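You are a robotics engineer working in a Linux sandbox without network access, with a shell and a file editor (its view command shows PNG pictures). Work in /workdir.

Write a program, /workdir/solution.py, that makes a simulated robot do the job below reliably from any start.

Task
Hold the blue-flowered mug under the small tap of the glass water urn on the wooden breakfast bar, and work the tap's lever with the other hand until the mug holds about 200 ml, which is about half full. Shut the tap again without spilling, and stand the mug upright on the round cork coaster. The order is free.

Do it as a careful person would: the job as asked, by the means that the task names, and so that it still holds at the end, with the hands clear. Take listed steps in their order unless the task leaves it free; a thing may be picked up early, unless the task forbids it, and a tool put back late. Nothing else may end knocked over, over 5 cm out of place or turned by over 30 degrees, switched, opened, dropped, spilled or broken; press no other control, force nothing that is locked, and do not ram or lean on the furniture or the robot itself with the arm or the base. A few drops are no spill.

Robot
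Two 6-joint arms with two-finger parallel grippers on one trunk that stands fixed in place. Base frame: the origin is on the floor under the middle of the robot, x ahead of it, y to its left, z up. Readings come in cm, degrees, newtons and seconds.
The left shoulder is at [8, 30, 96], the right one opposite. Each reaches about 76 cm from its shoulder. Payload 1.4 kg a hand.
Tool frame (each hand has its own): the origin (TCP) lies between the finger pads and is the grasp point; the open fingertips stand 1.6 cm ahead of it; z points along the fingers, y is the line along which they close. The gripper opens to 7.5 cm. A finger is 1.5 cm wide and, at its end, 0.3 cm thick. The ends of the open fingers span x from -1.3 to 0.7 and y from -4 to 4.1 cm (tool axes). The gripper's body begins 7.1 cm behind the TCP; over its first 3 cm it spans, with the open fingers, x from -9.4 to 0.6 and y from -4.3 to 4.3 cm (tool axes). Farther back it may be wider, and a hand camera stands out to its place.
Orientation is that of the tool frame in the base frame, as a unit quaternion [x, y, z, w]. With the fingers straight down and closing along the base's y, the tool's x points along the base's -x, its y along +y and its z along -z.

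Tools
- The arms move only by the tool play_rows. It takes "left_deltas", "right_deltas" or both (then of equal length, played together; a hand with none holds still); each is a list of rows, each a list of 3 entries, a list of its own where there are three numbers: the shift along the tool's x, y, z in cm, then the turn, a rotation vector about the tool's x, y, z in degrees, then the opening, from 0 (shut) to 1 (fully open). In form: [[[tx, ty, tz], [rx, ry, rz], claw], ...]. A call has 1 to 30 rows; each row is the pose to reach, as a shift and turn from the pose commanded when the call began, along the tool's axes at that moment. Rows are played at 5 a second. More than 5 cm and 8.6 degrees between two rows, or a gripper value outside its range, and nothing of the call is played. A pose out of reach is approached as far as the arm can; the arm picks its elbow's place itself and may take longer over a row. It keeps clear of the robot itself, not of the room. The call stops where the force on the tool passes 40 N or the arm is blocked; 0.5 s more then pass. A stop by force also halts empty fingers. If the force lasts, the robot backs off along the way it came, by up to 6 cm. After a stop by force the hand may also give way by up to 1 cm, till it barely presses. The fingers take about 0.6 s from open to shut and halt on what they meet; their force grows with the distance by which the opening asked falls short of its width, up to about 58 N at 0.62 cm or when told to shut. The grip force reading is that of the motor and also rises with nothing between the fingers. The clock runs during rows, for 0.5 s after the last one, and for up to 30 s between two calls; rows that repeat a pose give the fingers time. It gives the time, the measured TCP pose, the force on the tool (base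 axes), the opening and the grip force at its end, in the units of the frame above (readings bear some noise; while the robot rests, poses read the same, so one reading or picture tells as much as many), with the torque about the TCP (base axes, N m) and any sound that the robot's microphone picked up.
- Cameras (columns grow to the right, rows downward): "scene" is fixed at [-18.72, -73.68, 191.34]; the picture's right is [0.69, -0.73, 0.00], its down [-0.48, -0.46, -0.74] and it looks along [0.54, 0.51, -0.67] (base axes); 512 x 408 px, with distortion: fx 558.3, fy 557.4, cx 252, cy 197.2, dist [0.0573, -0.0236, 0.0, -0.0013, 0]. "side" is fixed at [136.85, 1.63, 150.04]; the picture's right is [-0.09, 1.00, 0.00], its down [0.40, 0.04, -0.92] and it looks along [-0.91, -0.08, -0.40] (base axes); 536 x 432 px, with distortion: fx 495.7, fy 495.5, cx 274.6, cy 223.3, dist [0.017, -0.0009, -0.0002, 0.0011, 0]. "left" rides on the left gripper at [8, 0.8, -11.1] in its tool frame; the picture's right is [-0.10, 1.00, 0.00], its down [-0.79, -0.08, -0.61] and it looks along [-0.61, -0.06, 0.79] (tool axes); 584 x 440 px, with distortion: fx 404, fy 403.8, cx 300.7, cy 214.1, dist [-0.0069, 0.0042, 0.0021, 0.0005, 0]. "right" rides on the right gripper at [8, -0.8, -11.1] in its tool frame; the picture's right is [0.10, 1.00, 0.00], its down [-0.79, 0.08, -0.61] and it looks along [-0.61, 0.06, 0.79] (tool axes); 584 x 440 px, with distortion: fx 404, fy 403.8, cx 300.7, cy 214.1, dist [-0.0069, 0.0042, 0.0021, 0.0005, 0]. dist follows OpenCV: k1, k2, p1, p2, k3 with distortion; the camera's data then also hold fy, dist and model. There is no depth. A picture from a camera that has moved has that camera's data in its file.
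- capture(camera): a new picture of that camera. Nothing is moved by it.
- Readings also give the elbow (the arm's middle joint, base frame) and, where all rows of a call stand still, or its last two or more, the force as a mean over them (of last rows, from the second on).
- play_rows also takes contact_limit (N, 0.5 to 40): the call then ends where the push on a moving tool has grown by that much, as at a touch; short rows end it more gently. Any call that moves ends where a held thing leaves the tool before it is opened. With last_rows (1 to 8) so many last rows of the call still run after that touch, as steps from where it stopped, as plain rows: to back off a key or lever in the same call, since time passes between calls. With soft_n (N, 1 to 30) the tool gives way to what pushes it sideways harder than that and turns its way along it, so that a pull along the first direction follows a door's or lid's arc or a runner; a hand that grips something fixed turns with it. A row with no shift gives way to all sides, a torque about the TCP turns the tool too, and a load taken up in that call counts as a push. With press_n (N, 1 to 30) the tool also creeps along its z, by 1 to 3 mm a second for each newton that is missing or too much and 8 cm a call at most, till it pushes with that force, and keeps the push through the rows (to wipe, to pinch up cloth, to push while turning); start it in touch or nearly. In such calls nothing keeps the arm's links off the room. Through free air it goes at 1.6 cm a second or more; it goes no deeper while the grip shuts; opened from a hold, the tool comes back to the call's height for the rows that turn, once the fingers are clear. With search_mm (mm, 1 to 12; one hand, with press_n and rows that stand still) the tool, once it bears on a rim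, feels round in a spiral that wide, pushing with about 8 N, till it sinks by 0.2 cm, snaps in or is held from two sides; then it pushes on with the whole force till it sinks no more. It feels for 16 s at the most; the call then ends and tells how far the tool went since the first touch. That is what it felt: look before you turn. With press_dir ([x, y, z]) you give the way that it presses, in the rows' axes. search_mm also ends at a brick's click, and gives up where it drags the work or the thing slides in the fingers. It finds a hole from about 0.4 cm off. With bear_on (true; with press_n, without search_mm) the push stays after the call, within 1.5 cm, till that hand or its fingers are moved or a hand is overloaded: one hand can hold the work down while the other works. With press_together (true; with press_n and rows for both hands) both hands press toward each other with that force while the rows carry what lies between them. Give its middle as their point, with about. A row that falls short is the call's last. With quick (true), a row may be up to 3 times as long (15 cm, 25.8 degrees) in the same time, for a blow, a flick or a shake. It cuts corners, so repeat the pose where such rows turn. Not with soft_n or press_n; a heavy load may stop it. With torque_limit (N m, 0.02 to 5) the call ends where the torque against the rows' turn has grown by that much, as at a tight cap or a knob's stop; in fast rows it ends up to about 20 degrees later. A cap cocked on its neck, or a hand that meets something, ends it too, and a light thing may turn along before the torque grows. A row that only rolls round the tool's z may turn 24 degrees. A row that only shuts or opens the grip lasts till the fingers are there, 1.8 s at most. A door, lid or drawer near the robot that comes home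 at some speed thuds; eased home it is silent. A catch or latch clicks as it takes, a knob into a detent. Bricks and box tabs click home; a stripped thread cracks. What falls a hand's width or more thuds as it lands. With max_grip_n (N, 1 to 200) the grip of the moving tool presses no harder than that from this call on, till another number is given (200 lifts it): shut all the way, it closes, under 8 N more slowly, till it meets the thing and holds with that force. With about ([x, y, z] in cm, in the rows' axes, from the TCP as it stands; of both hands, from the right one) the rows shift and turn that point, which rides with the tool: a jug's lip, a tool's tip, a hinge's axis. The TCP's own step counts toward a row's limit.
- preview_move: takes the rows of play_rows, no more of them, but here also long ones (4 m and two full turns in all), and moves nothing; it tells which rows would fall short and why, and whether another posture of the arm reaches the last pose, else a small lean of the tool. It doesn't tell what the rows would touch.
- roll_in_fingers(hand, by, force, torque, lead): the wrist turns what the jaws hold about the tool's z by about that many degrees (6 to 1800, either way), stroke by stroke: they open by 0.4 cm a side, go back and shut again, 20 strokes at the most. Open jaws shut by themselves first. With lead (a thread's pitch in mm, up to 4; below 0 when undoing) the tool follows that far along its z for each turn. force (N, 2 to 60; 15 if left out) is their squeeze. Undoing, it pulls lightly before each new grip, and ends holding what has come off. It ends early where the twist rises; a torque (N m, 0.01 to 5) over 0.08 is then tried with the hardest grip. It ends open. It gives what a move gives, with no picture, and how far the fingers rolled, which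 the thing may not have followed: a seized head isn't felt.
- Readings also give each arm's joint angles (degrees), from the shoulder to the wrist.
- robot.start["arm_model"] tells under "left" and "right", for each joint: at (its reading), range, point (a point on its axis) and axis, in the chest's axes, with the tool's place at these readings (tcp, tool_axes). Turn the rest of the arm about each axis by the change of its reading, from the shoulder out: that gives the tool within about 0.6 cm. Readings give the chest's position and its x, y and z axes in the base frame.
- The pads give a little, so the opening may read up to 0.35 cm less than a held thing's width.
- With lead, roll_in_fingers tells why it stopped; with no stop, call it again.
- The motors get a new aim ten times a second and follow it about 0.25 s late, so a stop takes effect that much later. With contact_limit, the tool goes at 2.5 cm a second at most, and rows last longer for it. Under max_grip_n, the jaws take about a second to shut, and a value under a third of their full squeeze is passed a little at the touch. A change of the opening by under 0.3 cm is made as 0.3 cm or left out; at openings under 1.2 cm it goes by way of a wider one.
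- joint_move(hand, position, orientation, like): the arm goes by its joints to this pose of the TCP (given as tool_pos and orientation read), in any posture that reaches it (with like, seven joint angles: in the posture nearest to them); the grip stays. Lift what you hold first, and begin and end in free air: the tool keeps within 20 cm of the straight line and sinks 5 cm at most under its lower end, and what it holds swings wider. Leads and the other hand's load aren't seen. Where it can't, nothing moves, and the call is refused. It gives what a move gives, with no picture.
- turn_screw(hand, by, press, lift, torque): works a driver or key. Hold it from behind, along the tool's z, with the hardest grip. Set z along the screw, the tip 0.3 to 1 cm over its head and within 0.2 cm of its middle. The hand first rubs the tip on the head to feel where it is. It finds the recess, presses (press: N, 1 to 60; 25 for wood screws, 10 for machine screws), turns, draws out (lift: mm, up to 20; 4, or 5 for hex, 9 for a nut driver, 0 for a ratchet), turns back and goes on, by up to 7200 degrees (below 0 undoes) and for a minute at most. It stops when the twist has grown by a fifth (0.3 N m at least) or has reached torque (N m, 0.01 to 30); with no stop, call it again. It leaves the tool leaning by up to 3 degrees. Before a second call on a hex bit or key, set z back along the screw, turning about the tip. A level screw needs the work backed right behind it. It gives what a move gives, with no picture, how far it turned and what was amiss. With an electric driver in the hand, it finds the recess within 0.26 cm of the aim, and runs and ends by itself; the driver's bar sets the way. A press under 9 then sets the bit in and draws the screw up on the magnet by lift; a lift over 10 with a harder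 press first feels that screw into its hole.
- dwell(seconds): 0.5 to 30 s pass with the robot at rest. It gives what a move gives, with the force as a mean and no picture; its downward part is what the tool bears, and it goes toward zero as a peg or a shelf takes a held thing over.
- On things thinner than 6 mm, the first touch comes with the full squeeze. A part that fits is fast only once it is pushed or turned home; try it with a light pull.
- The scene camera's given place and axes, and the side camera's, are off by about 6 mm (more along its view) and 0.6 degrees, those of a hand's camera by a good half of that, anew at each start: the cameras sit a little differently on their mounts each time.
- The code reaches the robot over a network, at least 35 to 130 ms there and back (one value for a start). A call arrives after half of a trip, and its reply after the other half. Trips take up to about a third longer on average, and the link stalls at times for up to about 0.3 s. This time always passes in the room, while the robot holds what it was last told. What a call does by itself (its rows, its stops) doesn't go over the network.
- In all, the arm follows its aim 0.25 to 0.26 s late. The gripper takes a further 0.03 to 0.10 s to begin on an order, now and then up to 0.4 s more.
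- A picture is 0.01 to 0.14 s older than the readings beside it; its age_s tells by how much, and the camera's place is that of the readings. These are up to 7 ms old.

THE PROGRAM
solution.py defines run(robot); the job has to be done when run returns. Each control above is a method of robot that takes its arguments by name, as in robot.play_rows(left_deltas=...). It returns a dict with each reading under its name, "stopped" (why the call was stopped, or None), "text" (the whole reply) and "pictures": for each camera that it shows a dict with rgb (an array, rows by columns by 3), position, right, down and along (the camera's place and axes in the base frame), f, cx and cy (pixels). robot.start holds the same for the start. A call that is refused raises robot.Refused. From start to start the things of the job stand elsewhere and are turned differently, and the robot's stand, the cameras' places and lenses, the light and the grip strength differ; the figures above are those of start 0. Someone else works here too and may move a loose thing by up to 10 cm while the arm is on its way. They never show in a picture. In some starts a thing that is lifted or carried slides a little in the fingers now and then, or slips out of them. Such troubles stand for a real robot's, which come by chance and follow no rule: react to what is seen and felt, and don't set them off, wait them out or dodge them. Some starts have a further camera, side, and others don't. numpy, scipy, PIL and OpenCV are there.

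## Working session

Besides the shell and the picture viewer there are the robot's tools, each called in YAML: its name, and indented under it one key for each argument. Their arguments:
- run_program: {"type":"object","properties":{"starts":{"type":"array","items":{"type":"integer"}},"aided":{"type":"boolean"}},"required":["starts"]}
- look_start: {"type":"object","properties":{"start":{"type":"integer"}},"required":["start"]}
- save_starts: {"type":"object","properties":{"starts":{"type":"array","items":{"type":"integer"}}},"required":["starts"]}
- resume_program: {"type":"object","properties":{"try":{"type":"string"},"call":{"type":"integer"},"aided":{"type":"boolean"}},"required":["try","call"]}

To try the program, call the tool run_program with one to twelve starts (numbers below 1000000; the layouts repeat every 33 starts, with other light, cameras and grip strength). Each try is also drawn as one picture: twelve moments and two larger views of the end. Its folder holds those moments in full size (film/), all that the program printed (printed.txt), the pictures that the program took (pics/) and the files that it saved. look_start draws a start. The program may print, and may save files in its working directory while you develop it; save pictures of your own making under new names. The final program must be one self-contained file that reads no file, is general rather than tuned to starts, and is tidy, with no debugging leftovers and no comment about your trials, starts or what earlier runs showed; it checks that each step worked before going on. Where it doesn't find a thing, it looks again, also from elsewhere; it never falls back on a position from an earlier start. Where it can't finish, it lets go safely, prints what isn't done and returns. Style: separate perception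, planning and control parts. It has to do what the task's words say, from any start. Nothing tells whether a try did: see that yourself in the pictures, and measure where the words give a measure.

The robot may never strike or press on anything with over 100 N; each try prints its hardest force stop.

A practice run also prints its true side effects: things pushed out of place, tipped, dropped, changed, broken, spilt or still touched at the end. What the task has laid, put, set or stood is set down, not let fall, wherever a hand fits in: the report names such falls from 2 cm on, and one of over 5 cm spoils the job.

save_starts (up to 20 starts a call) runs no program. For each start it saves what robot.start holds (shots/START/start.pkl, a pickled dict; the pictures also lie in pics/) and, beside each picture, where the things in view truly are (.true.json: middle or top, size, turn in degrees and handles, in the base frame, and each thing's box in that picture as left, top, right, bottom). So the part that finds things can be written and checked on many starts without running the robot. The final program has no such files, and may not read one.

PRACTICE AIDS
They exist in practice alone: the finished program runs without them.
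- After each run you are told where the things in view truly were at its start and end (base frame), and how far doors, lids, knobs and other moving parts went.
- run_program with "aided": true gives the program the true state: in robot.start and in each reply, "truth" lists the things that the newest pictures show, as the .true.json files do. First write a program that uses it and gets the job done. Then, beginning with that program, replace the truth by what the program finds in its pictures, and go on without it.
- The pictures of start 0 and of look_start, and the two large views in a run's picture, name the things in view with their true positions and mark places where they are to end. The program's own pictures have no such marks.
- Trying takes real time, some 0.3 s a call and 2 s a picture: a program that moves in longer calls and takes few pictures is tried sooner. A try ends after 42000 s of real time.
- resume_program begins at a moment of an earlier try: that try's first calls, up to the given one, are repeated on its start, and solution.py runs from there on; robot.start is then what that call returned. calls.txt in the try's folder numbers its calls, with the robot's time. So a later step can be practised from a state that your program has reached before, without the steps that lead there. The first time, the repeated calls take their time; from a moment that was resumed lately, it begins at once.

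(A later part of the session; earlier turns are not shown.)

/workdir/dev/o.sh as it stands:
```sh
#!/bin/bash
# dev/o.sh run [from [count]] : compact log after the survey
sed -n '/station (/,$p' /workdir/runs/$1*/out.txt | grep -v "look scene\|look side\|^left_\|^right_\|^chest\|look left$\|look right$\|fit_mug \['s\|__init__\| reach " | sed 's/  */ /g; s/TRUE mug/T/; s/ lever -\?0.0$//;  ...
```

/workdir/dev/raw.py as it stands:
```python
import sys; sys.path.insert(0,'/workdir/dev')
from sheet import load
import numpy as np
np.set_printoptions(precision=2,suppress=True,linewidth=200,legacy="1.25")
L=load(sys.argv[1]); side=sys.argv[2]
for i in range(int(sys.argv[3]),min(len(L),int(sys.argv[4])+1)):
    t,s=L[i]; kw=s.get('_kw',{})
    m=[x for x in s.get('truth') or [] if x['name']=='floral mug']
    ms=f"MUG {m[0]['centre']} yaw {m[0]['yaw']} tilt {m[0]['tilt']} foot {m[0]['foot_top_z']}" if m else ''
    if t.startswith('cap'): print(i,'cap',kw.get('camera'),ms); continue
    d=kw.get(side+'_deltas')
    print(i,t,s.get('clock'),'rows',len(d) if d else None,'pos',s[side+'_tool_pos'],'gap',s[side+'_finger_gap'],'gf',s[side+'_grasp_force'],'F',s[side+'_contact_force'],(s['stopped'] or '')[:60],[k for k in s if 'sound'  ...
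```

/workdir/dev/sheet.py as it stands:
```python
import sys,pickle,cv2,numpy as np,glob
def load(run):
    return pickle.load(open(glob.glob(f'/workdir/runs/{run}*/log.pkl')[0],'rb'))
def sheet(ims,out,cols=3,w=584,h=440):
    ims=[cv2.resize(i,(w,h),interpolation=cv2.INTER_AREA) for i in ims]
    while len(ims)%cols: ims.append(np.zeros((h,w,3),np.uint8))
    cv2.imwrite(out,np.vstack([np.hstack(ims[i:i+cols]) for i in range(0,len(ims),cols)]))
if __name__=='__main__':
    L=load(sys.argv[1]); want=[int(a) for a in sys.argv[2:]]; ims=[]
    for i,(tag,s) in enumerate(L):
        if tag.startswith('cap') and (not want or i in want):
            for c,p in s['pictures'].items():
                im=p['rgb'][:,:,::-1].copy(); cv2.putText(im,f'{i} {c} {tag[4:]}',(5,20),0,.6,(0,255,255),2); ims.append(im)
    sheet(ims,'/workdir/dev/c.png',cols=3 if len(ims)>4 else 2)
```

```bash
cd /workdir; dev/o.sh 032_start140 | cut -c1-200 | grep -v "^ fit_\|^ pattern" | awk '/#2[0-9][0-9]|#3[0-9][0-9]|PRINT|STOP|legs/' | tail -82; python3 dev/raw.py 032_start140 left 305 331
```

```text
 #219 [349.1] look right T [62.74 0.35 96.8 ] yaw -145.0 tilt 1
 #219 [349.1] check_hold [62.62 0.15 96.42] yaw -145 tilt 1.1 in hand [-0.04 -0.35 -0.03] [-0.57 -0.33 0.71]
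#219 [349.1] carry_along
STOP 220 stopped in row 10 (right hand): the held thing left the tool; the commanded pose is now the measured one
PRINT Could not stand it on the coaster this time, as a move ended early (stopped in row 10 (right hand): the held thing left the tool; the commanded pose is now the meas
#220 [351.9] set_down
 #221 [353.1] fingers right 4.4 gap 4.37 F [-0.7, -1.6, -0.7] off [-0.02 -0.07 -0.15]
#224 [361.4] find_mug_again
 #226 [365.6] look left T [59.8 0.63 95. ] yaw -179.0 tilt 0
 #229 [374.1] look right T [59.8 0.63 95. ] yaw -179.0 tilt 0
#232 [378.5] stand_on_coaster
 legs 131 [('l', 65, 0, 180, [75.0, 13.0], 167)]
#232 [378.5] pick_up 'left', pitch=65, flank=0, heading=180.0)
 #234 [384.4] look left T [59.8 0.63 95. ] yaw -179.0 tilt 0
 #236 [384.4] sight [58.79 1.04 95.17] yaw -178 tilt 0.0
 #239 [387.4] look left T [59.8 0.63 95. ] yaw -179.0 tilt 0
 #239 [387.4] sight [58.72 0.83 95.17] yaw -178 tilt 0.0
 #241 [390.7] fingers left 0.0 gap 0.78 F [-4.4, 3.1, 1.1] off [0.07 -0.17 0.11]
 #242 [390.7] look left T [59.8 0.44 95.1 ] yaw -176.0 tilt 1
 #245 [393.7] look left T [59.9 0.1 96.4] yaw -177.0 tilt 7
 #245 [393.7] check_hold [58.21 0.85 96.26] yaw -179 tilt 6.2 in hand [0.7 -0.26 -0.88] [-0.06 -6.57 -1.1 ]
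#245 [393.7] carry_along
 #247 [396.4] look left T [63.1 0.14 97.6 ] yaw -176.0 tilt 3
 #247 [396.4] check_hold [61.7 0.89 97.39] yaw -177 tilt 2.5 in hand [1.13 -0.28 -1.2 ] [0.02 -9.7 -0.87]
STOP 248 stopped in row 6 (left hand): the held thing left the tool; the commanded pose is now the measured one
PRINT Could not stand it on the coaster this time, as a move ended early (stopped in row 6 (left hand): the held thing left the tool; the commanded pose is now the measur
#248 [398.1] set_down
 #249 [399.3] fingers left 4.4 gap 4.37 F [1.1, -1.0, 1.3] off [-0.03 -0.01 0.03]
#252 [407.9] find_mug_again
 #254 [412.2] look left T [61.33 1.12 95. ] yaw -165.0 tilt 0
 #257 [420.7] look right T [61.33 1.12 95. ] yaw -165.0 tilt 0
#260 [425.0] stand_on_coaster
 legs 145 [('l', 65, 0, 180, [75.0, 13.0], 166)]
#260 [425.0] pick_up 'left', pitch=65, flank=0, heading=180.0)
 #262 [431.3] look left T [61.33 1.12 95. ] yaw -165.0 tilt 0
 #264 [431.3] sight [60.06 1.3 95.23] yaw -164 tilt 0.0
 #267 [434.4] look left T [61.33 1.12 95. ] yaw -165.0 tilt 0
 #267 [434.4] sight [60.24 1.49 95.19] yaw -164 tilt 0.0
 #272 [440.8] fingers left 0.0 gap 0.78 F [-0.2, -0.5, 0.0] off [-0.04 -0.01 -0.19]
 #273 [440.8] look left T [61.33 1.12 95. ] yaw -165.0 tilt 0
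 #275 [442.8] look left T [61.32 1.15 95.9 ] yaw -164.0 tilt 8
 #275 [442.8] check_hold [59.42 1.37 95.73] yaw -164 tilt 7.3 in hand [0.56 -0.12 -0.61] [-0.45 -6.62 0.29]
#275 [442.8] carry_along
STOP 276 stopped in row 7 (left hand): the held thing left the tool; the commanded pose is now the measured one
PRINT Could not stand it on the coaster this time, as a move ended early (stopped in row 7 (left hand): the held thing left the tool; the commanded pose is now the measur
#276 [445.4] set_down
 #277 [446.7] fingers left 4.4 gap 4.34 F [-0.5, 0.2, -1.5] off [-0.01 -0.02 0.01]
#280 [455.3] find_mug_again
 #282 [459.6] look left T [61.75 1.25 95. ] yaw -167.0 tilt 0
 #285 [468.1] look right T [61.75 1.25 95. ] yaw -167.0 tilt 0
#288 [472.4] stand_on_coaster
 legs 140 [('l', 65, 0, 180, [75.0, 13.0], 164)]
#288 [472.4] pick_up 'left', pitch=65, flank=0, heading=180.0)
 #290 [478.7] look left T [61.75 1.25 95. ] yaw -167.0 tilt 0
 #292 [478.7] sight [60.5 1.52 95.23] yaw -166 tilt 0.0
 #294 [480.8] look left T [61.75 1.25 95. ] yaw -167.0 tilt 0
 #294 [480.8] sight [60.78 1.73 95.22] yaw -166 tilt 0.0
 #300 [487.9] fingers left 0.0 gap 0.73 F [-3.0, 3.6, 0.4] off [0.16 -0.22 0.01]
 #301 [487.9] look left T [61.84 1.28 95. ] yaw -166.0 tilt 0
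 #303 [490.1] look left T [61.94 1.18 96.4 ] yaw -166.0 tilt 0
 #303 [490.1] check_hold [60.54 1.6 96.38] yaw -166 tilt 1.3 in hand [0.16 -0.21 -0.12] [-0.68 -0.75 0.18]
#303 [490.1] carry_along
 #305 [492.8] look left T [65.6 2.37 96.1 ] yaw 179.0 tilt 0
 #305 [492.8] check_hold [64.4 3.29 96.07] yaw 179 tilt 0.4 in hand [0.09 -0.17 -0.04] [-0.5 -0.19 -0. ]
 #307 [495.4] look left T [69.1 6.2 96.3] yaw 177.0 tilt 5
 #307 [495.4] check_hold [67.58 7.04 96. ] yaw 177 tilt 5.2 in hand [0.67 -0.13 -0.53] [-0.37 -4.91 -0.27]
 #309 [498.3] look left T [73.56 9.82 97.1 ] yaw 169.0 tilt 0
 #309 [498.3] check_hold [72.39 10.75 96.73] yaw 169 tilt 0.9 in hand [0.74 -0.14 -0.58] [-0.49 -5.39 -0.25]
 #311 [500.6] look left T [76.32 12.15 97.4 ] yaw 164.0 tilt 0
 #311 [500.6] check_hold [75.18 13.02 97.09] yaw 164 tilt 0.4 in hand [0.74 -0.13 -0.59] [-0.5 -5.47 -0.29]
STOP 314 stopped in row 2 (left hand): the arm was blocked; the commanded pose is now the measured one
PRINT Could not stand it on the coaster this time, as a move ended early (stopped in row 2 (left hand): the arm was blocked; the commanded pose is now the measured one).
#314 [504.0] set_down
 #317 [508.3] fingers left 4.4 gap 4.42 F [3.8, -0.6, 1.1] off [0.49 -0.06 0.81]
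#320 [516.0] find_mug_again
 #322 [520.2] look left T [75.62 12.45 95.7 ] yaw 164.0 tilt 0
 #325 [529.3] look right T [75.62 12.45 95.7 ] yaw 164.0 tilt 0
#328 [534.2] stand_on_coaster
 #330 [538.6] look left T [75.62 12.45 95.7 ] yaw 164.0 tilt 0
 #330 [538.6] coaster_in [74.56 12.98 95.68] mug [75.02 12.58 95.56] TRUE [75.3, 12.9, 95.3]
#330 [538.6] set_down
PRINT The mug stands on the coaster with about 203 ml of water.
305 cap left MUG [63.6, 2.4, 101.1] yaw 179.0 tilt 0 foot [96.0, 106.2]
306 play_rows 495.4 rows 10 pos [62.76, 6.82, 104.5] gap 0.73 gf 52.1 F [-6.7, 3.6, -5.1]  [] MUG [67.1, 6.3, 101.3] yaw 177.0 tilt 5 foot [95.8, 106.8]
307 cap left MUG [67.1, 6.3, 101.3] yaw 177.0 tilt 5 foot [95.8, 106.8]
308 play_rows 498.3 rows 11 pos [67.04, 11.44, 105.05] gap 0.73 gf 51.7 F [-6.9, 2.2, -6.4]  [] MUG [71.6, 10.2, 102.1] yaw 169.0 tilt 0 foot [97.0, 107.1]
309 cap left MUG [71.6, 10.2, 102.1] yaw 169.0 tilt 0 foot [97.0, 107.1]
310 play_rows 500.6 rows 8 pos [69.84, 14.36, 105.42] gap 0.73 gf 51.8 F [-8.3, 1.3, -5.8]  [] MUG [74.4, 12.7, 102.4] yaw 164.0 tilt 0 foot [97.3, 107.5]
311 cap left MUG [74.4, 12.7, 102.4] yaw 164.0 tilt 0 foot [97.3, 107.5]
312 play_rows 501.6 rows 2 pos [69.84, 14.39, 105.44] gap 0.73 gf 52.1 F [-5.4, 0.2, -5.3]  [] MUG [74.4, 12.7, 102.4] yaw 164.0 tilt 0 foot [97.3, 107.5]
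313 play_rows 502.6 rows 2 pos [69.7, 14.4, 105.25] gap 0.73 gf 52.5 F [-4.2, 0.2, -6.7]  [] MUG [74.3, 12.8, 102.1] yaw 164.0 tilt 0 foot [97.1, 107.2]
314 play_rows 504.0 rows 2 pos [69.09, 14.47, 103.73] gap 0.73 gf 51.5 F [-2.4, 0.0, -1.1] stopped in row 2 (left hand): the arm was blocked; the comma [] MUG [73.6, 13.0, 100.8] yaw 164.0 tilt 1 foot [95.7, 106.0]
315 play_rows 505.4 rows 4 pos [68.87, 14.54, 103.51] gap 0.73 gf 52.7 F [5.3, -1.0, 0.8]  [] MUG [73.5, 13.0, 100.7] yaw 164.0 tilt 2 foot [95.6, 105.9]
316 play_rows 507.2 rows 6 pos [68.91, 14.55, 103.47] gap 0.73 gf 51.8 F [4.6, -0.7, 1.4]  [] MUG [73.6, 13.0, 100.8] yaw 164.0 tilt 2 foot [95.5, 106.0]
317 play_rows 508.3 rows 2 pos [69.23, 14.51, 104.13] gap 4.42 gf 0.0 F [3.8, -0.6, 1.1]  [] MUG [73.7, 13.0, 100.7] yaw 164.0 tilt 0 foot [95.7, 105.7]
318 play_rows 511.1 rows 11 pos [60.96, 17.07, 107.27] gap 4.42 gf 0.1 F [5.2, -1.2, 1.2]  [] MUG [73.7, 13.0, 100.7] yaw 164.0 tilt 0 foot [95.7, 105.7]
319 play_rows 514.9 rows 16 pos [32.26, 41.03, 109.5] gap 4.42 gf 0.1 F [2.8, 2.0, 2.5]  [] MUG [73.7, 13.0, 100.7] yaw 164.0 tilt 0 foot [95.7, 105.7]
320 play_rows 516.0 rows None pos [32.25, 41.04, 109.5] gap 4.42 gf 0.1 F [2.0, 1.3, 1.3]  [] MUG [73.7, 13.0, 100.7] yaw 164.0 tilt 0 foot [95.7, 105.7]
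321 play_rows 520.2 rows 18 pos [55.1, 20.74, 118.03] gap 4.42 gf 0.0 F [-5.0, -0.9, -3.7]  [] MUG [73.7, 13.0, 100.7] yaw 164.0 tilt 0 foot [95.7, 105.7]
322 cap left MUG [73.7, 13.0, 100.7] yaw 164.0 tilt 0 foot [95.7, 105.7]
323 play_rows 524.5 rows 18 pos [32.06, 41.01, 110.57] gap 4.42 gf 0.1 F [1.3, 0.5, 1.3]  [] MUG [73.7, 13.0, 100.7] yaw 164.0 tilt 0 foot [95.7, 105.7]
324 play_rows 529.3 rows None pos [32.05, 41.02, 110.55] gap 4.42 gf 0.0 F [1.4, 0.0, 1.3]  [] MUG [73.7, 13.0, 100.7] yaw 164.0 tilt 0 foot [95.7, 105.7]
325 cap right MUG [73.7, 13.0, 100.7] yaw 164.0 tilt 0 foot [95.7, 105.7]
326 play_rows 534.2 rows None pos [32.03, 41.02, 110.53] gap 4.42 gf 0.1 F [2.1, -0.3, 2.0]  [] MUG [73.7, 13.0, 100.7] yaw 164.0 tilt 0 foot [95.7, 105.7]
327 cap scene MUG [73.7, 13.0, 100.7] yaw 164.0 tilt 0 foot [95.7, 105.7]
328 cap side MUG [73.7, 13.0, 100.7] yaw 164.0 tilt 0 foot [95.7, 105.7]
329 play_rows 538.6 rows 17 pos [60.47, 15.22, 112.58] gap 4.42 gf 0.0 F [-3.4, 0.8, -2.1]  [] MUG [73.7, 13.0, 100.7] yaw 164.0 tilt 0 foot [95.7, 105.7]
330 cap left MUG [73.7, 13.0, 100.7] yaw 164.0 tilt 0 foot [95.7, 105.7]
331 play_rows 542.7 rows 17 pos [32.06, 40.76, 110.77] gap 4.42 gf 0.1 F [0.7, 0.4, 2.7]  [] MUG [73.7, 13.0, 100.7] yaw 164.0 tilt 0 foot [95.7, 105.7]
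```

```bash
cd /workdir; ls; wc -l src/*.py; cat dev/mk.sh; cat dev/log.py
```

```text
__pycache__
dev
pics
runs
shots
solution.py
src
start0
  234 src/10_geometry.py
  197 src/20_views.py
  123 src/25_rig.py
  105 src/30_bar.py
  158 src/35_mug.py
   92 src/40_urn.py
  275 src/50_planning.py
  262 src/60_control.py
  175 src/65_mug_control.py
  139 src/67_tap_control.py
   43 src/70_job.py
 1803 total
#!/bin/bash
cd /workdir; cat src/*.py dev/log.py "$@" > solution.py; python3 -m py_compile solution.py


import pickle, time, traceback
np.set_printoptions(precision=2, suppress=True, linewidth=200, legacy="1.25")
_OUT = open("out.txt", "w"); _R = []
def note(*a):
    _OUT.write(" ".join(str(x) for x in a) + "\n"); _OUT.flush()
class Rec:
    def __init__(self, robot):
        self._r = robot; self.start = robot.start; self.Refused = robot.Refused; self.log = [("start", robot.start)]; self.clock = 0; self.marks = []
        self.truth = {t["name"]: t for t in robot.start.get("truth") or []}; self.fresh = set()
    def __getattr__(self, name):
        def call(**kw):
            s = dict(getattr(self._r, name)(**kw)); s["_kw"] = kw
            self.log.append(("cap:" if name == "capture" else name, s)); self.clock = s.get("clock", self.clock)
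            self.fresh = {t["name"] for t in s.get("truth") or []}
            self.truth.update({t["name"]: t for t in s.get("truth") or []})
            if s.get("stopped"): note("STOP", len(self.log) - 1, s["stopped"])
            snd = [f"{k}: {v}" for k, v in s.items() if "sound" in k or "hear" in k or "out of reach" in k]
            if snd: note("SOUND", len(self.log) - 1, snd)
            return s
        return call
def _truths():
    r = _R[0]; out = ""
    if "floral mug" in r.fresh:
        t = r.truth["floral mug"]; out += f" TRUE mug {np.array(t['centre']) - 2.0 * level(t['yaw']) - (0, 0, 5)} yaw {t['yaw']} tilt {t.get('tilt')}"
    if "water filter urn tap" in r.fresh: out += f" lever {r.truth['water filter urn tap']['now']}"
    return out
def _wrap(cls, name, after=None):
    f = getattr(cls, name)
    def g(self, *a, **k):
        r = _R[0]
        if not after: note(f"#{len(r.log) - 1} [{r.clock:.1f}] {name}", *[x for x in a if isinstance(x, (str, float, Grip))])
        out = f(self, *a, **k)
        if after: note(f"  #{len(r.log) - 1} [{r.clock:.1f}] {name}", after(self, out, *a, **k))
        return out
    setattr(cls, name, g)
def _pm(m): return f"{m[:3, 3]} yaw {bearing(m[:3, 0]):.0f} tilt {np.degrees(np.arccos(min(1, m[2, 2]))):.1f}"
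for _n in ("pick_up", "carry_along", "set_down", "stand_on_coaster", "find_mug_again"): _wrap(Carrier, _n)
for _n in ("inspect", "take_lever", "pour", "shut"): _wrap(Filler, _n)
def _look(b, v, name):
    r = _R[0]; r.marks.append((len(r.log) - 1, name, v.pose.copy(), None if b.scene is None else (b.scene.mug.copy(), b.scene.coaster.copy(), b.scene.urn.copy()), {s: h.balls for s, h in b.hands.items()}))
    return name + (_truths() if b.scene else "")
_wrap(Body, "look", _look)
_wrap(Carrier, "sight", lambda c, o, *a, **k: _pm(c.scene.mug))
_wrap(Carrier, "check_hold", lambda c, o: _pm(c.scene.mug) + f" floor {c.floor:.2f} in hand {(c.grip.tool() @ c.in_hand)[:3, 3]} {rotvec((c.grip.tool() @ c.in_hand)[:3, :3])}")
_wrap(Carrier, "coaster_in", lambda c, o, v: f"{o} mug {c.scene.mug[:3, 3]} TRUE {_R[0].truth.get('cork coaster', {}).get('centre')}")
_wrap(Hand, "reach", lambda h, o, goal, **k: f"{h.side} err {h.pose[:3, 3] - goal[:3, 3]} {apart(h.pose, goal)[1]:.1f} trim {h.trim}")
_wrap(Hand, "fingers", lambda h, o, x: f"{h.side} {x} gap {o} F {h.body.reading[h.side + '_contact_force']} off {h.pose[:3, 3] - h.goal[:3, 3]}")
_wrap(Filler, "swing", lambda f, o, a, b, n: f"{a:.1f} -> {b:.1f} got {f.heading():.1f} T {f.body.reading[f.hand.side + '_ft_torque']} F {f.body.reading[f.hand.side + '_contact_force']}")
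_wrap(Filler, "inspect", lambda f, o: f"{o} expected {f.carrier.water:.0f} dose {f.dose:.0f} urn {_pm(f.urn)}")
_wrap(Rig, "calibrate", lambda r, o, *a: f"{o} {[r.arms[s].offsets for s in SIDES]}")
_B = []
_wrap(Body, "__init__", lambda b, o, r: _B.append(b))
_print = print
def print(*a): note("PRINT", *a); _print(*a)
_run = run
def run(robot):
    r = Rec(robot); _R[:] = [r]
    try:
        _run(r)
    except Exception:
        note(traceback.format_exc()); raise
    finally:
        b = _B[0]
        note("END", r.clock, len(r.log), sum(t == "cap:" for t, _ in r.log))
        pickle.dump(r.log, open("log.pkl", "wb"))
        pickle.dump(dict(off={s: b.rig.arms[s].offsets for s in SIDES}, mounts=b.rig.mounts, marks=r.marks, bar=b.scene and b.scene.bar.pose), open("rig.pkl", "wb"))
```

```bash
cd /workdir; cat src/10_geometry.py src/20_views.py src/25_rig.py
```

```text
"""Fill the mug at the urn's tap and stand it on the coaster.

Parts: geometry, perception, planning, control, and the job itself.
Lengths are in cm, angles in degrees, volumes in ml, all in the base frame.
"""
import itertools
from contextlib import suppress
from dataclasses import dataclass, replace
from functools import partial

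import cv2
import numpy as np
from scipy import ndimage, sparse
from scipy.optimize import least_squares
from scipy.sparse.csgraph import dijkstra
from scipy.spatial.distance import cdist
from scipy.spatial.transform import Rotation

SIDES = ("left", "right")
UP = np.array([0.0, 0.0, 1.0])


class Trouble(Exception):
    """A step of the job did not work."""


class NoWay(Trouble):
    """No move to some place could be planned."""


# =====================================================================
# Geometry
# =====================================================================

def unit(v):
    return v / np.linalg.norm(v, axis=-1, keepdims=True)


def wrap(angle):
    return (angle + 180.0) % 360.0 - 180.0


def bearing(v):
    return float(np.degrees(np.arctan2(v[1], v[0])))


def level(angle):
    """Level unit vector(s) with the given bearing."""
    a = np.radians(angle)
    return np.stack([np.cos(a), np.sin(a), np.zeros_like(a)], -1)


def turn(axis, angle):
    """Rotation matrix (or matrices) about the axis numbered 0, 1 or 2."""
    a = np.radians(angle)
    i, j = (axis + 1) % 3, (axis + 2) % 3
    r = np.zeros(np.shape(a) + (3, 3))
    r[..., axis, axis] = 1.0
    r[..., i, i] = r[..., j, j] = np.cos(a)
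    r[..., j, i] = np.sin(a)
    r[..., i, j] = -np.sin(a)
    return r


def frame(origin=(0.0, 0.0, 0.0), axes=np.eye(3)):
    """A pose (or poses) as a 4 x 4 matrix."""
    t = np.zeros(np.broadcast_shapes(np.shape(origin)[:-1], np.shape(axes)[:-2]) + (4, 4))
    t[..., :3, :3], t[..., :3, 3], t[..., 3, 3] = axes, origin, 1.0
    return t


def nudge(six):
    """The pose given by a rotation vector and a shift."""
    return frame(six[3:], Rotation.from_rotvec(six[:3], degrees=True).as_matrix())


def inverse(t):
    return frame(-t[:3, :3].T @ t[:3, 3], t[:3, :3].T)


def carry(t, points):
    return np.asarray(points, float) @ t[:3, :3].T + t[:3, 3]


def shifted(t, by):
    return frame(t[..., :3, 3] + by, t[..., :3, :3])


def drawn_back(t, cm):
    return t @ frame((0, 0, -cm))


def grid(xs, ys):
    """A level sheet of points."""
    return np.stack(np.meshgrid(xs, ys, [0.0], indexing="ij"), -1)[:, :, 0]


def rotvec(r):
    return Rotation.from_matrix(r).as_rotvec(degrees=True)


def apart(a, b):
    """Distance and angle between two poses."""
    cosine = (np.trace(a[:3, :3].T @ b[:3, :3]) - 1) / 2
    return np.linalg.norm(a[:3, 3] - b[:3, 3]), np.degrees(np.arccos(np.clip(cosine, -1, 1)))


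def between(a, b, cm, degrees):
    """Evenly spaced poses after a, up to b."""
    far, angle = apart(a, b)
    n = int(np.ceil(max(far / cm, angle / degrees, 1e-6)))
    swing = rotvec(a[:3, :3].T @ b[:3, :3])
    return [frame(a[:3, 3] + (b - a)[:3, 3] * s, a[:3, :3] @ Rotation.from_rotvec(swing * s, degrees=True).as_matrix())
            for s in np.arange(1, n + 1) / n]


def smoothed(corners, cm, degrees, width):
    """Poses along a way through the corners, which are rounded over some rows; it begins and ends gently."""
    poses = [corners[0]] * width + [pose for a, b in zip(corners, corners[1:]) for pose in between(a, b, cm, degrees)]
    poses = ndimage.uniform_filter1d(np.array(poses + [corners[-1]] * (width // 2)), width, 0, mode="nearest")[width // 2 + 1:]
    return list(frame(poses[:, :3, 3], Rotation.from_matrix(poses[:, :3, :3]).as_matrix()))


def hand_axes(heading, pitch, roll=0.0):
    """Tool axes; pitch 0 is fingers down and 90 is level along the heading."""
    return turn(2, heading) @ turn(1, 180.0 - pitch) @ turn(2, roll)


class Arm:
    """Kinematics of one arm: yaw, shoulder, elbow, wrist pitch, wrist swing and roll."""

    STIFFNESS = np.array([140.0, 140.0, 140.0, 17.5, 17.5, 17.5])  # N cm per degree
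    WIDEST_SWING = 82.0  # at 90 the wrist's other two joints line up

    def __init__(self, start, side):
        model = start["arm_model"][side]
        chest = np.array(start["chest position"])
        point, axis = np.array(model["point"]) + chest, np.array(model["axis"])
        along = np.linalg.lstsq(np.c_[axis[6], -axis[5]], point[5] - point[6], rcond=None)[0][0]
        wrist = point[6] + along * axis[6]
        self.base = np.r_[point[0, :2], point[1, 2]]
        self.jut = np.linalg.norm(point[1] - self.base)
        self.links = np.linalg.norm(np.diff([point[1], point[3], point[4], wrist], axis=0), axis=1)
        self.tool = np.array(model["tool_axes"]) @ (model["tcp"] + chest - wrist)
        first = self.joints(frame(model["tcp"] + chest, np.array(model["tool_axes"]).T))
        ranges, at = np.array(model["range"])[[0, 1, 3, 4, 5, 6]], np.array(model["at"])[[0, 1, 3, 4, 5, 6]]
        self.limits = ranges + (first - at)[:, None]
        for k, either_way in ((0, np.abs(ranges[0]).min()), (4, self.WIDEST_SWING), (5, np.abs(ranges[5]).min())):
            self.limits[k] = -either_way, either_way
        self.offsets = np.zeros(6)  # true minus read joint angles
        self.bend = np.zeros(6)  # what a load adds to them

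    def joints(self, pose):
        """Joint angles for a pose; out of reach, the elbow's angle turns negative."""
        r = pose[..., :3, :3]
        wrist = pose[..., :3, 3] - r @ self.tool - self.base
        yaw = np.degrees(np.arctan2(wrist[..., 1], wrist[..., 0]))
        r = turn(2, -yaw) @ r
        pitch = np.arctan2(r[..., 0, 2], r[..., 2, 2]) % (2 * np.pi)
        swing = np.arcsin(np.clip(r[..., 1, 2], -1, 1))
        roll = np.arctan2(r[..., 1, 0], r[..., 1, 1])
        a, b, c = self.links
        out = np.hypot(wrist[..., 0], wrist[..., 1]) - self.jut - c * np.sin(pitch)
        high = wrist[..., 2] - c * np.cos(pitch)
        cosine = (out ** 2 + high ** 2 - a * a - b * b) / (2 * a * b)
        elbow, short = np.arccos(np.clip(cosine, -1, 1)), np.sqrt(2 * np.maximum(cosine - 1, 0))
        shoulder = np.arctan2(out, high) - np.arctan2(b * np.sin(elbow), a + b * np.cos(elbow))
        return np.stack([yaw, *np.degrees([shoulder, elbow - short, pitch - shoulder - elbow, swing, roll])], -1)

    def skeleton(self, q):
        """Shoulder, elbow, end of the forearm and middle of the wrist."""
        out = level(q[..., 0])
        points = [self.base + self.jut * out]
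        for length, slope in zip(self.links, np.moveaxis(np.radians(np.cumsum(q[..., 1:4], -1)), -1, 0)):
            points.append(points[-1] + length * (np.sin(slope)[..., None] * out + np.cos(slope)[..., None] * UP))
        return np.stack(points, -2)

    def pose(self, q):
        r = turn(2, q[..., 0]) @ turn(1, q[..., 1:4].sum(-1)) @ turn(0, -q[..., 4]) @ turn(2, q[..., 5])
        return frame(self.skeleton(q)[..., -1, :] + r @ self.tool, r)

    def balls(self, q, gap):
        """Centres and radii of balls that cover the fingers (the first six), the hand and the forearm."""
        hand = [(x, s * (gap / 2 + y), z, r) for x, y, z, r in ((0, 0, 0.7, 0.9), (-1, 0.2, -1.5, 1.6), (-2.2, 0.8, -4.6, 2.7))
                for s in (-1, 1)]
        hand += [(x, s * max(2.2, gap / 2), -8.0, 2.9) for x in (-2.2, -6.6) for s in (-1, 1)]
        hand = np.array(hand + [(8.6, 0, -11.9, 2.0), (4, 0, -12, 1.5), (-4.4, 0, -12, 3.6), (-4.4, 0, -16.6, 4.0)])
        pose, bones = self.pose(q), self.skeleton(q)
        elbow, end, wrist = (bones[..., k:k + 1, :] for k in (1, 2, 3))
        motor = wrist + 7.0 * np.cross(unit(wrist - end), level(q[..., :1] + 90))
        forearm = elbow + (end - elbow) * np.linspace(0, 1, 6)[:, None]
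        centres = hand[:, :3] @ np.swapaxes(pose[..., :3, :3], -1, -2) + pose[..., None, :3, 3]
        return np.concatenate([centres, motor, forearm], -2), np.r_[hand[:, 3], 4.2, 6.0, np.full(5, 4.3)]

    def true(self, read):
        """The tool's true pose for one that is read."""
        q = self.joints(read)
        return self.pose(q + self.offsets + self.bend) @ inverse(self.pose(q)) @ read

    def attainable(self, pose):
        """The nearest pose within reach: a wrist at its limit gives up some turn, and a stretched arm some distance, but no height."""
        for _ in range(3):
            q = self.joints(pose)
            if self.slack(q) > 2:
                break
            nearer = self.joints(shifted(pose, -np.arange(0, 15, 0.1)[:, None] * level(q[0])))
            q = nearer[np.argmax(nearer[:, 2] > 14)]
            place = self.pose(q)[:3, 3]
            q[3:] = (np.clip(q - self.offsets, self.limits[:, 0] + 1.5, self.limits[:, 1] - 1.5) + self.offsets)[3:]
            pose = frame(place, self.pose(q)[:3, :3])
        return pose

    def as_read(self, q):
        """The pose to command for true joint angles, kept within the arm's reach."""
        low = np.maximum(self.limits[:, 0] + 0.5, (-180, -180, 4, -180, -180, -180))
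        return self.pose(np.clip(q - self.offsets - self.bend, low, self.limits[:, 1] - 0.5))

    def friction(self, q):
        """Degrees by which each joint trails its command."""
        stretch = np.hypot(*(self.skeleton(q)[-1] - self.base)[:2])
        return np.array([0.35, 0.017 * stretch, 0.55, 0.4, 0.4, 0.3])

    def sag(self, pose, weight, centre):
        """Joint angles to add to a command so that the arm bears a weight that acts at a point of the tool frame."""
        heights = (self.pose(self.joints(pose) + 0.01 * np.eye(7, 6, -1)) @ np.r_[centre, 1.0])[:, 2]
        return weight * (heights[1:] - heights[0]) / np.radians(0.01) / self.STIFFNESS

    def slack(self, q):
        """Degrees left to the nearest joint limit; a stretched elbow and a wrist right over the shoulder count as limits."""
        q = q - self.offsets
        room = np.minimum(q - self.limits[:, 0], self.limits[:, 1] - q).min(-1)
        out = np.linalg.norm((self.skeleton(q)[..., -1, :] - self.base)[..., :2], axis=-1)
        spare = np.sign(q[..., 2]) * self.links[:2].sum() * (1 - np.cos(np.radians(q[..., 2]) / 2))
        return np.min([room, 4 * spare, 2 * (out - 7.0)], 0)


# =====================================================================
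# Perception: pictures and outlines
# =====================================================================

def read_pose(reading, side):
    return frame(reading[f"{side}_tool_pos"], Rotation.from_quat(reading[f"{side}_orientation"]).as_matrix())


def sample(image, pixels):
    """Interpolated values of an image at an array of pixels."""
    return ndimage.map_coordinates(image, [pixels[..., 1], pixels[..., 0]], order=1, mode="nearest")


def ramp(values, zero, one):
    return np.clip((values - zero) / (one - zero), 0, 1)


def gripper_hulls(gap):
    """Corners of convex parts that cover the fingers and the gripper's body, in the tool frame."""
    finger = np.array([(0.7, 0, 1.6), (-0.7, 0, 1.6), (0.7, 0.2, 1.6), (-2.6, 0, -1.0), (0.8, 0, -7.0),
                       (-6.3, 0, -7.0), (0.8, 2.6, -7.0), (0.8, 2.4, -5.6)]) + (0, gap / 2, 0)
    body = np.array(list(itertools.product((-9.4, 0.6), (-4.6, 4.6), (-6.9, -9.0))))
    return [finger, finger * (1, -1, 1), body]


class View:
    """A picture with the pose of the camera that took it."""

    def __init__(self, name, picture):
        self.name = name
        self.tool = self.gap = None
        self.rgb = np.ascontiguousarray(picture["rgb"])
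        axes = Rotation.from_matrix(np.c_[picture["right"], picture["down"], picture["along"]]).as_matrix()
        self.given = self.pose = frame(picture["position"], axes)
        self.lens = np.array([[picture["f"], 0, picture["cx"]], [0, picture.get("fy", picture["f"]), picture["cy"]], [0, 0, 1]])
        self.dist = np.array(picture.get("dist", np.zeros(5)), float)
        self.range = np.zeros(self.rgb.shape[:2], np.float32)
        self.range[2:-2, 2:-2] = np.inf
        logs = np.log(cv2.GaussianBlur(self.rgb.astype(np.float32), (0, 0), 0.7) + 20)
        self.light, self.blue = logs.mean(2), logs[..., 2]
        self.cool = logs[..., 2] - logs[..., 0]
        self.green = 2 * logs[..., 1] - logs[..., 0] - logs[..., 2]
        navy = ramp(ndimage.gaussian_filter(self.cool + 2 * self.green, 1.0), 0.25, 0.5) * ramp(self.light, 4.8, 4.5)
        self.china = ramp(self.cool, -0.42, -0.07) * (1 - navy)
        self.flowers = ramp(self.cool, 0.2, 0.4) * (1 - navy)

    @property
    def eye(self):
        return self.pose[:3, 3]

    def project(self, points):
        """Pixels of points; those behind the camera fall far outside the picture."""
        v = (np.asarray(points, float) - self.eye) @ self.pose[:3, :3]
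        depth = np.maximum(v[..., 2], 1e-3)
        x, y = np.clip(v[..., 0] / depth, -1.5, 1.5), np.clip(v[..., 1] / depth, -1.5, 1.5)
        k1, k2, p1, p2, k3 = self.dist
        r2 = np.minimum(x * x + y * y, 1.5)
        gain = 1 + r2 * (k1 + r2 * (k2 + r2 * k3))
        u = x * gain + 2 * p1 * x * y + p2 * (r2 + 2 * x * x)
        w = y * gain + p1 * (r2 + 2 * y * y) + 2 * p2 * x * y
        return np.stack([self.lens[0, 0] * u + self.lens[0, 2], self.lens[1, 1] * w + self.lens[1, 2]], -1)

    def sights(self, pixels):
        """Unit rays through pixels, in the camera's axes."""
        flat = cv2.undistortPoints(np.asarray(pixels, float).reshape(-1, 1, 2), self.lens, self.dist)[:, 0]
        return unit(np.c_[flat, np.ones(len(flat))])

    def locate(self, points):
        """Pixels of points, and which of them lie in the picture and are not hidden."""
        pixels = self.project(points)
        u, w = (np.clip(np.rint(pixels[..., k]), 0, self.range.shape[1 - k] - 1).astype(int) for k in (0, 1))
        return pixels, self.range[w, u] > np.linalg.norm(points - self.eye, axis=-1)

    def values(self, channel, points):
        """A channel's values at points, with 0 where they are not shown, and which are shown."""
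        pixels, shown = self.locate(points)
        return sample(getattr(self, channel), pixels) * shown, shown

    def shadow(self, corners, margin=1):
        """The pixels that a convex body covers."""
        mask = np.zeros(self.range.shape, np.uint8)
        hull = cv2.convexHull(np.rint(self.project(corners)).astype(np.int32))
        cv2.fillConvexPoly(mask, hull, 1)
        return cv2.polylines(mask, [hull], True, 1, margin) > 0

    def cover(self, corners, beyond, margin=3):
        """Notes that a convex body hides what lies beyond some distance."""
        if ((corners - self.eye) @ self.pose[:3, 2]).min() > 0.5:
            self.range[self.shadow(corners, margin) & (self.range > beyond)] = beyond

    def cover_balls(self, centres, radii):
        for centre, radius in zip(centres, radii):
            axes = np.linalg.svd((centre - self.eye)[None])[2][[1, 2, 0]]
            self.cover(centre + radius * level(np.arange(0, 360, 30)) @ axes, np.linalg.norm(centre - self.eye))


@dataclass
class Edges:
    """Points on an outline, its direction there, the way out of the thing, and which points can be seen."""
    points: np.ndarray
    along: np.ndarray
    out: np.ndarray
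    seen: np.ndarray

    @staticmethod
    def join(parts):
        return Edges(*(np.concatenate([getattr(p, name) for p in parts]) for name in ("points", "along", "out", "seen")))

    @staticmethod
    def line(a, b, out, count, seen=True):
        a, b = np.asarray(a, float), np.asarray(b, float)
        points = a + (b - a) * ((np.arange(count) + 0.5) / count)[:, None]
        return Edges(points, np.tile(unit(b - a), (count, 1)), np.tile(out, (count, 1)), np.full(count, seen))

    @staticmethod
    def ring(radius, height, bearings):
        out = level(bearings)
        return Edges(radius * out + height * UP, level(bearings + 90), out, np.ones(len(out), bool))

    @staticmethod
    def rod(a, b, radius, eye, count):
        """Both flanks of a round rod, as seen from the eye."""
        a, b = np.asarray(a, float), np.asarray(b, float)
        across = unit(np.cross(b - a, eye - a))
        return Edges.join([Edges.line(a + radius * out, b + radius * out, out, count) for out in (across, -across)])

    def moved(self, pose):
        return Edges(carry(pose, self.points), self.along @ pose[:3, :3].T, self.out @ pose[:3, :3].T, self.seen)


def edge_profiles(view, edges, contrast, steps):
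    """The outline's pixels, its outward normals, and the edge strength at steps of half a pixel along those."""
    pixels = view.project(edges.points)
    along = view.project(edges.points + 0.02 * edges.along) - pixels
    normals = unit(np.c_[along[:, 1], -along[:, 0]] + 1e-9)
    normals *= np.where(((view.project(edges.points + 0.02 * edges.out) - pixels) * normals).sum(1) < 0, -1, 1)[:, None]
    spots = pixels[:, None] + np.arange(steps[0] - 1, steps[-1] + 1.25, 0.5)[:, None] * normals[:, None]
    sideways = normals[:, None, ::-1] * (1, -1)

    def drop(channel):
        image = getattr(view, channel)
        profile = (sample(image, spots - sideways) + sample(image, spots + sideways)) / 2
        return profile[:, :-4] - profile[:, 4:]

    return pixels, normals, np.clip(contrast(drop), 0, 4)


def fit_outline(views, outline, contrast, spread, searched=(), reaches=(0.7, 0.5, 0.3, 0.2, 0.15), masked=True):
    """Adjusts parameters from zero till outline(parameters, view) lies on edges in the pictures.

    contrast(drop) rates an edge from drop(channel), a channel's fall on the way out; 1 is a clear edge.
    The searched parameters are first tried over twice their spread. The reaches are search widths in cm.
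    Returns the parameters, the share of the visible outline that lies on an edge, and how many of its points are visible.
    """
    spread = np.asarray(spread, float)

    def measure(x, reach):
        for view in views:
            edges = outline(x, view)
            seen = edges.seen & (view.locate(edges.points)[1] | (not masked))
            if seen.sum() >= 4:
                per_cm = view.lens[0, 0] / np.linalg.norm(edges.points[seen].mean(0) - view.eye)
                wide = int(np.clip(np.ceil(reach * per_cm), 3, 120))
                steps = np.arange(-wide, wide + 0.25, 0.5)
                pixels, normals, strength = edge_profiles(view, edges, contrast, steps)
                moves = [view.project(outline(x + 1e-3 * d, view).points) - pixels for d in np.diag(spread)]
                yield 1e3 * np.stack([(m * normals).sum(1) for m in moves], 1)[seen], steps, strength[seen], per_cm

    x = np.zeros(len(spread))
    if searched:
        trials = np.array(list(itertools.product(*(np.arange(-2, 2.1, 0.2) if k in searched else [0] for k in range(len(x))))))
        votes = -1.5 * (trials ** 2).sum(1)
        for slopes, steps, strength, per_cm in measure(x, 4.0):
            strength = ndimage.maximum_filter1d(np.minimum(strength, 1), 2 * int(0.25 * per_cm) + 3, 1)
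            index = np.clip(np.rint(2 * (slopes @ trials.T - steps[0])), 0, len(steps) - 1).astype(int)
            votes += np.take_along_axis(strength, index, 1).sum(0)
        x = trials[votes.argmax()] * spread
    share, count = 0.0, 0
    for reach in reaches:
        rows = []
        for slopes, steps, strength, per_cm in measure(x, reach):
            best = (np.sqrt(strength) * np.exp(-0.5 * (steps / steps[-1]) ** 2)).argmax(1)
            near = strength ** 2 * (np.abs(steps - steps[best, None]) <= 1.5) + 1e-9
            rows.append((slopes, (near * steps).sum(1) / near.sum(1), np.minimum(strength[np.arange(len(best)), best], 1),
                         np.full(len(best), max(0.25 * steps[-1], 0.06 * per_cm, 1.0))))
        if not rows:
            return x, 0.0, 0
        slopes, gaps, weights, scales = map(np.concatenate, zip(*rows))
        step = np.zeros(len(x))
        for widen in (3, 2, 1, 1, 1):
            w = weights / (1 + ((gaps - slopes @ step) / (scales * widen)) ** 2) ** 2 / (2 * scales) ** 2
            step = np.linalg.solve((slopes.T * w) @ slopes + np.eye(len(x)), slopes.T @ (w * gaps) - x / spread)
        x = x + step * spread
        share, count = float(np.mean(weights * (np.abs(gaps - slopes @ step) < 1.5 * scales))), len(gaps)
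    return x, share, count


# =====================================================================
# Perception: self-calibration
# =====================================================================

FINGER_BACK = np.array([(0.65, 0.0, 1.52), (0.65, 0.18, 1.52), (0.8, 0.36, 0.0), (0.8, 0.72, -1.7), (0.8, 1.56, -3.6)])
FINGER_EDGE = np.array([(-0.6, 0.0, 1.52), (-1.3, 0.0, 0.8), (-2.57, 0.0, -1.0), (-4.1, 0.0, -3.5)])


def finger_outline(gap):
    """The fingers' outline as the hand's own camera sees it, in the tool frame."""
    parts = [Edges.line(a, b, (0, 1, 0.5), 8) for a, b in zip(FINGER_BACK[1:], FINGER_BACK[2:])]
    parts += [Edges.line(a, b, (0, -1, 0), 8, seen=gap > 6) for a, b in zip(FINGER_EDGE, FINGER_EDGE[1:])]
    parts.append(Edges.line(FINGER_BACK[0], FINGER_BACK[1], (0, 0, 1), 3))
    finger = Edges.join(parts).moved(frame((0, gap / 2, 0)))
    return Edges.join([finger, finger.moved(np.diag([1.0, -1.0, 1.0, 1.0]))])


def matched_sights(views):
    """Rays to the same spots in pairs of views, as (first view, second view, rays, rays)."""
    sift = cv2.SIFT_create(1800, contrastThreshold=0.015, enable_precise_upscale=True)
    found = []
    for view in views:
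        mask = cv2.erode(np.isinf(view.range).astype(np.uint8), np.ones((15, 15), np.uint8))
        spots, codes = sift.detectAndCompute(cv2.cvtColor(view.rgb, cv2.COLOR_RGB2GRAY), mask)
        found.append((view.sights([s.pt for s in spots]), np.sqrt(codes / codes.sum(1, keepdims=True)))
                     if len(spots) > 20 else None)
    pairs = []
    for a, b in itertools.combinations([k for k, f in enumerate(found) if f], 2):
        if np.linalg.norm(views[a].eye - views[b].eye) < 2:
            continue
        alike = found[a][1] @ found[b][1].T
        best = alike.argmax(1)
        gaps = np.sqrt(np.maximum(2 - 2 * np.partition(alike, -2, axis=1)[:, -2:], 0))
        keep = (gaps[:, 1] < 0.78 * gaps[:, 0]) & (alike.argmax(0)[best] == np.arange(len(best)))
        first, second = found[a][0][keep], found[b][0][best[keep]]
        if len(first) < 12:
            continue
        _, agree = cv2.findEssentialMat(first[:, :2] / first[:, 2:], second[:, :2] / second[:, 2:], np.eye(3),
                                        cv2.RANSAC, 0.999, 0.003)
        if agree is not None and agree.sum() >= 11:
            pick = np.flatnonzero(agree)
            pick = pick[np.linspace(0, len(pick) - 1, min(len(pick), 80)).astype(int)]
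            pairs.append((a, b, first[pick], second[pick]))
    return pairs


class Rig:
    """The arms' joint offsets and the cameras' mounting errors, found from the robot's own pictures."""

    JOINT_SPREAD = (0.8, 0.5, 0.6, 3.0, 3.0, 4.0)
    HAND_SPREAD = (0.25, 0.25, 0.25, 0.2, 0.2, 0.4)
    FIXED_SPREAD = (0.4, 0.4, 0.4, 0.4, 0.4, 0.7)

    def __init__(self, start):
        self.arms = {side: Arm(start, side) for side in SIDES}
        self.mounts = {name: np.zeros(6) for name in start["pictures"]}
        self.seats = {side: inverse(read_pose(start, side)) @ View(side, start["pictures"][side]).given for side in SIDES}

    def camera(self, side):
        """The pose of a hand's camera in its tool frame."""
        return self.seats[side] @ nudge(self.mounts[side])

    def view(self, name, picture, gap=None):
        view = View(name, picture)
        if name in SIDES:
            view.tool, view.gap = view.given @ inverse(self.seats[name]), gap
        self.place(view)
        if name in SIDES:
            for part in gripper_hulls(gap):
                view.cover(carry(self.arms[name].true(view.tool), part), 0.0, 12)
        return view

    def place(self, view):
        if view.tool is None:
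            view.pose = view.given @ nudge(self.mounts[view.name])
        else:
            view.pose = self.arms[view.name].true(view.tool) @ self.camera(view.name)
        return view

    def see_fingers(self, side, views):
        """How far a hand's camera is shifted on its mount, from where it sees the fingers."""
        def outline(shift, view):
            edges = finger_outline(7.5 if view.gap > 6 else 0.0)
            return edges.moved(view.pose @ inverse(self.seats[side] @ frame(shift)))

        shift, share, _ = fit_outline([v for v in views if v.name == side], outline, lambda drop: -drop("light") / 0.25,
                                      self.HAND_SPREAD[3:], reaches=(0.8, 0.6, 0.4, 0.2, 0.1), masked=False)
        return shift if share > 0.25 else None

    def calibrate(self, views, pairs):
        """Fits the errors; returns how many matched spots of each hand's camera agree with the fit."""
        names = list(self.mounts)
        spread = np.concatenate([self.JOINT_SPREAD] * 2 + [self.HAND_SPREAD if n in SIDES else self.FIXED_SPREAD for n in names])
        a, b = (np.concatenate([[p[k]] * len(p[2]) for p in pairs]) for k in (0, 1))
        first, second = (np.vstack([p[k] for p in pairs]) for k in (2, 3))
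        shifts = {side: self.see_fingers(side, views) for side in SIDES}
        tips = {side: carry(inverse(self.seats[side] @ frame(shift)), (0, 0, 0))
                for side, shift in shifts.items() if shift is not None}

        def misses(x):
            x = x.reshape(-1, 6)
            for side, offsets in zip(SIDES, x):
                self.arms[side].offsets = offsets
            self.mounts = dict(zip(names, x[2:]))
            poses = np.array([self.place(view).pose for view in views])
            ra, rb = np.einsum("nij,nj->ni", poses[a, :3, :3], first), np.einsum("nij,nj->ni", poses[b, :3, :3], second)
            line = unit(poses[b, :3, 3] - poses[a, :3, 3])
            ca, cb = np.cross(line, ra), np.cross(line, rb)
            return 400 * (ca * rb).sum(1) / np.sqrt((ca * ca + cb * cb).sum(1) + 1e-6)

        def cost(x, scale):
            e = misses(x) / scale
            seen = [(inverse(self.camera(side))[:3, 3] - tip) / 0.03 for side, tip in tips.items()]
            return np.concatenate([0.3 * np.sign(e) * np.sqrt(np.log1p(e * e)), x / spread, *seen])

        x = np.zeros(len(spread))
        for scale in (16, 5, 1.5):
            x = least_squares(cost, x, args=(scale,), x_scale=spread, max_nfev=12).x
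        good = np.abs(misses(x)) < 2
        of = np.array([view.name for view in views])
        return {side: int((good & (of[a] == side) & (of[b] == side)).sum()) for side in SIDES}
```

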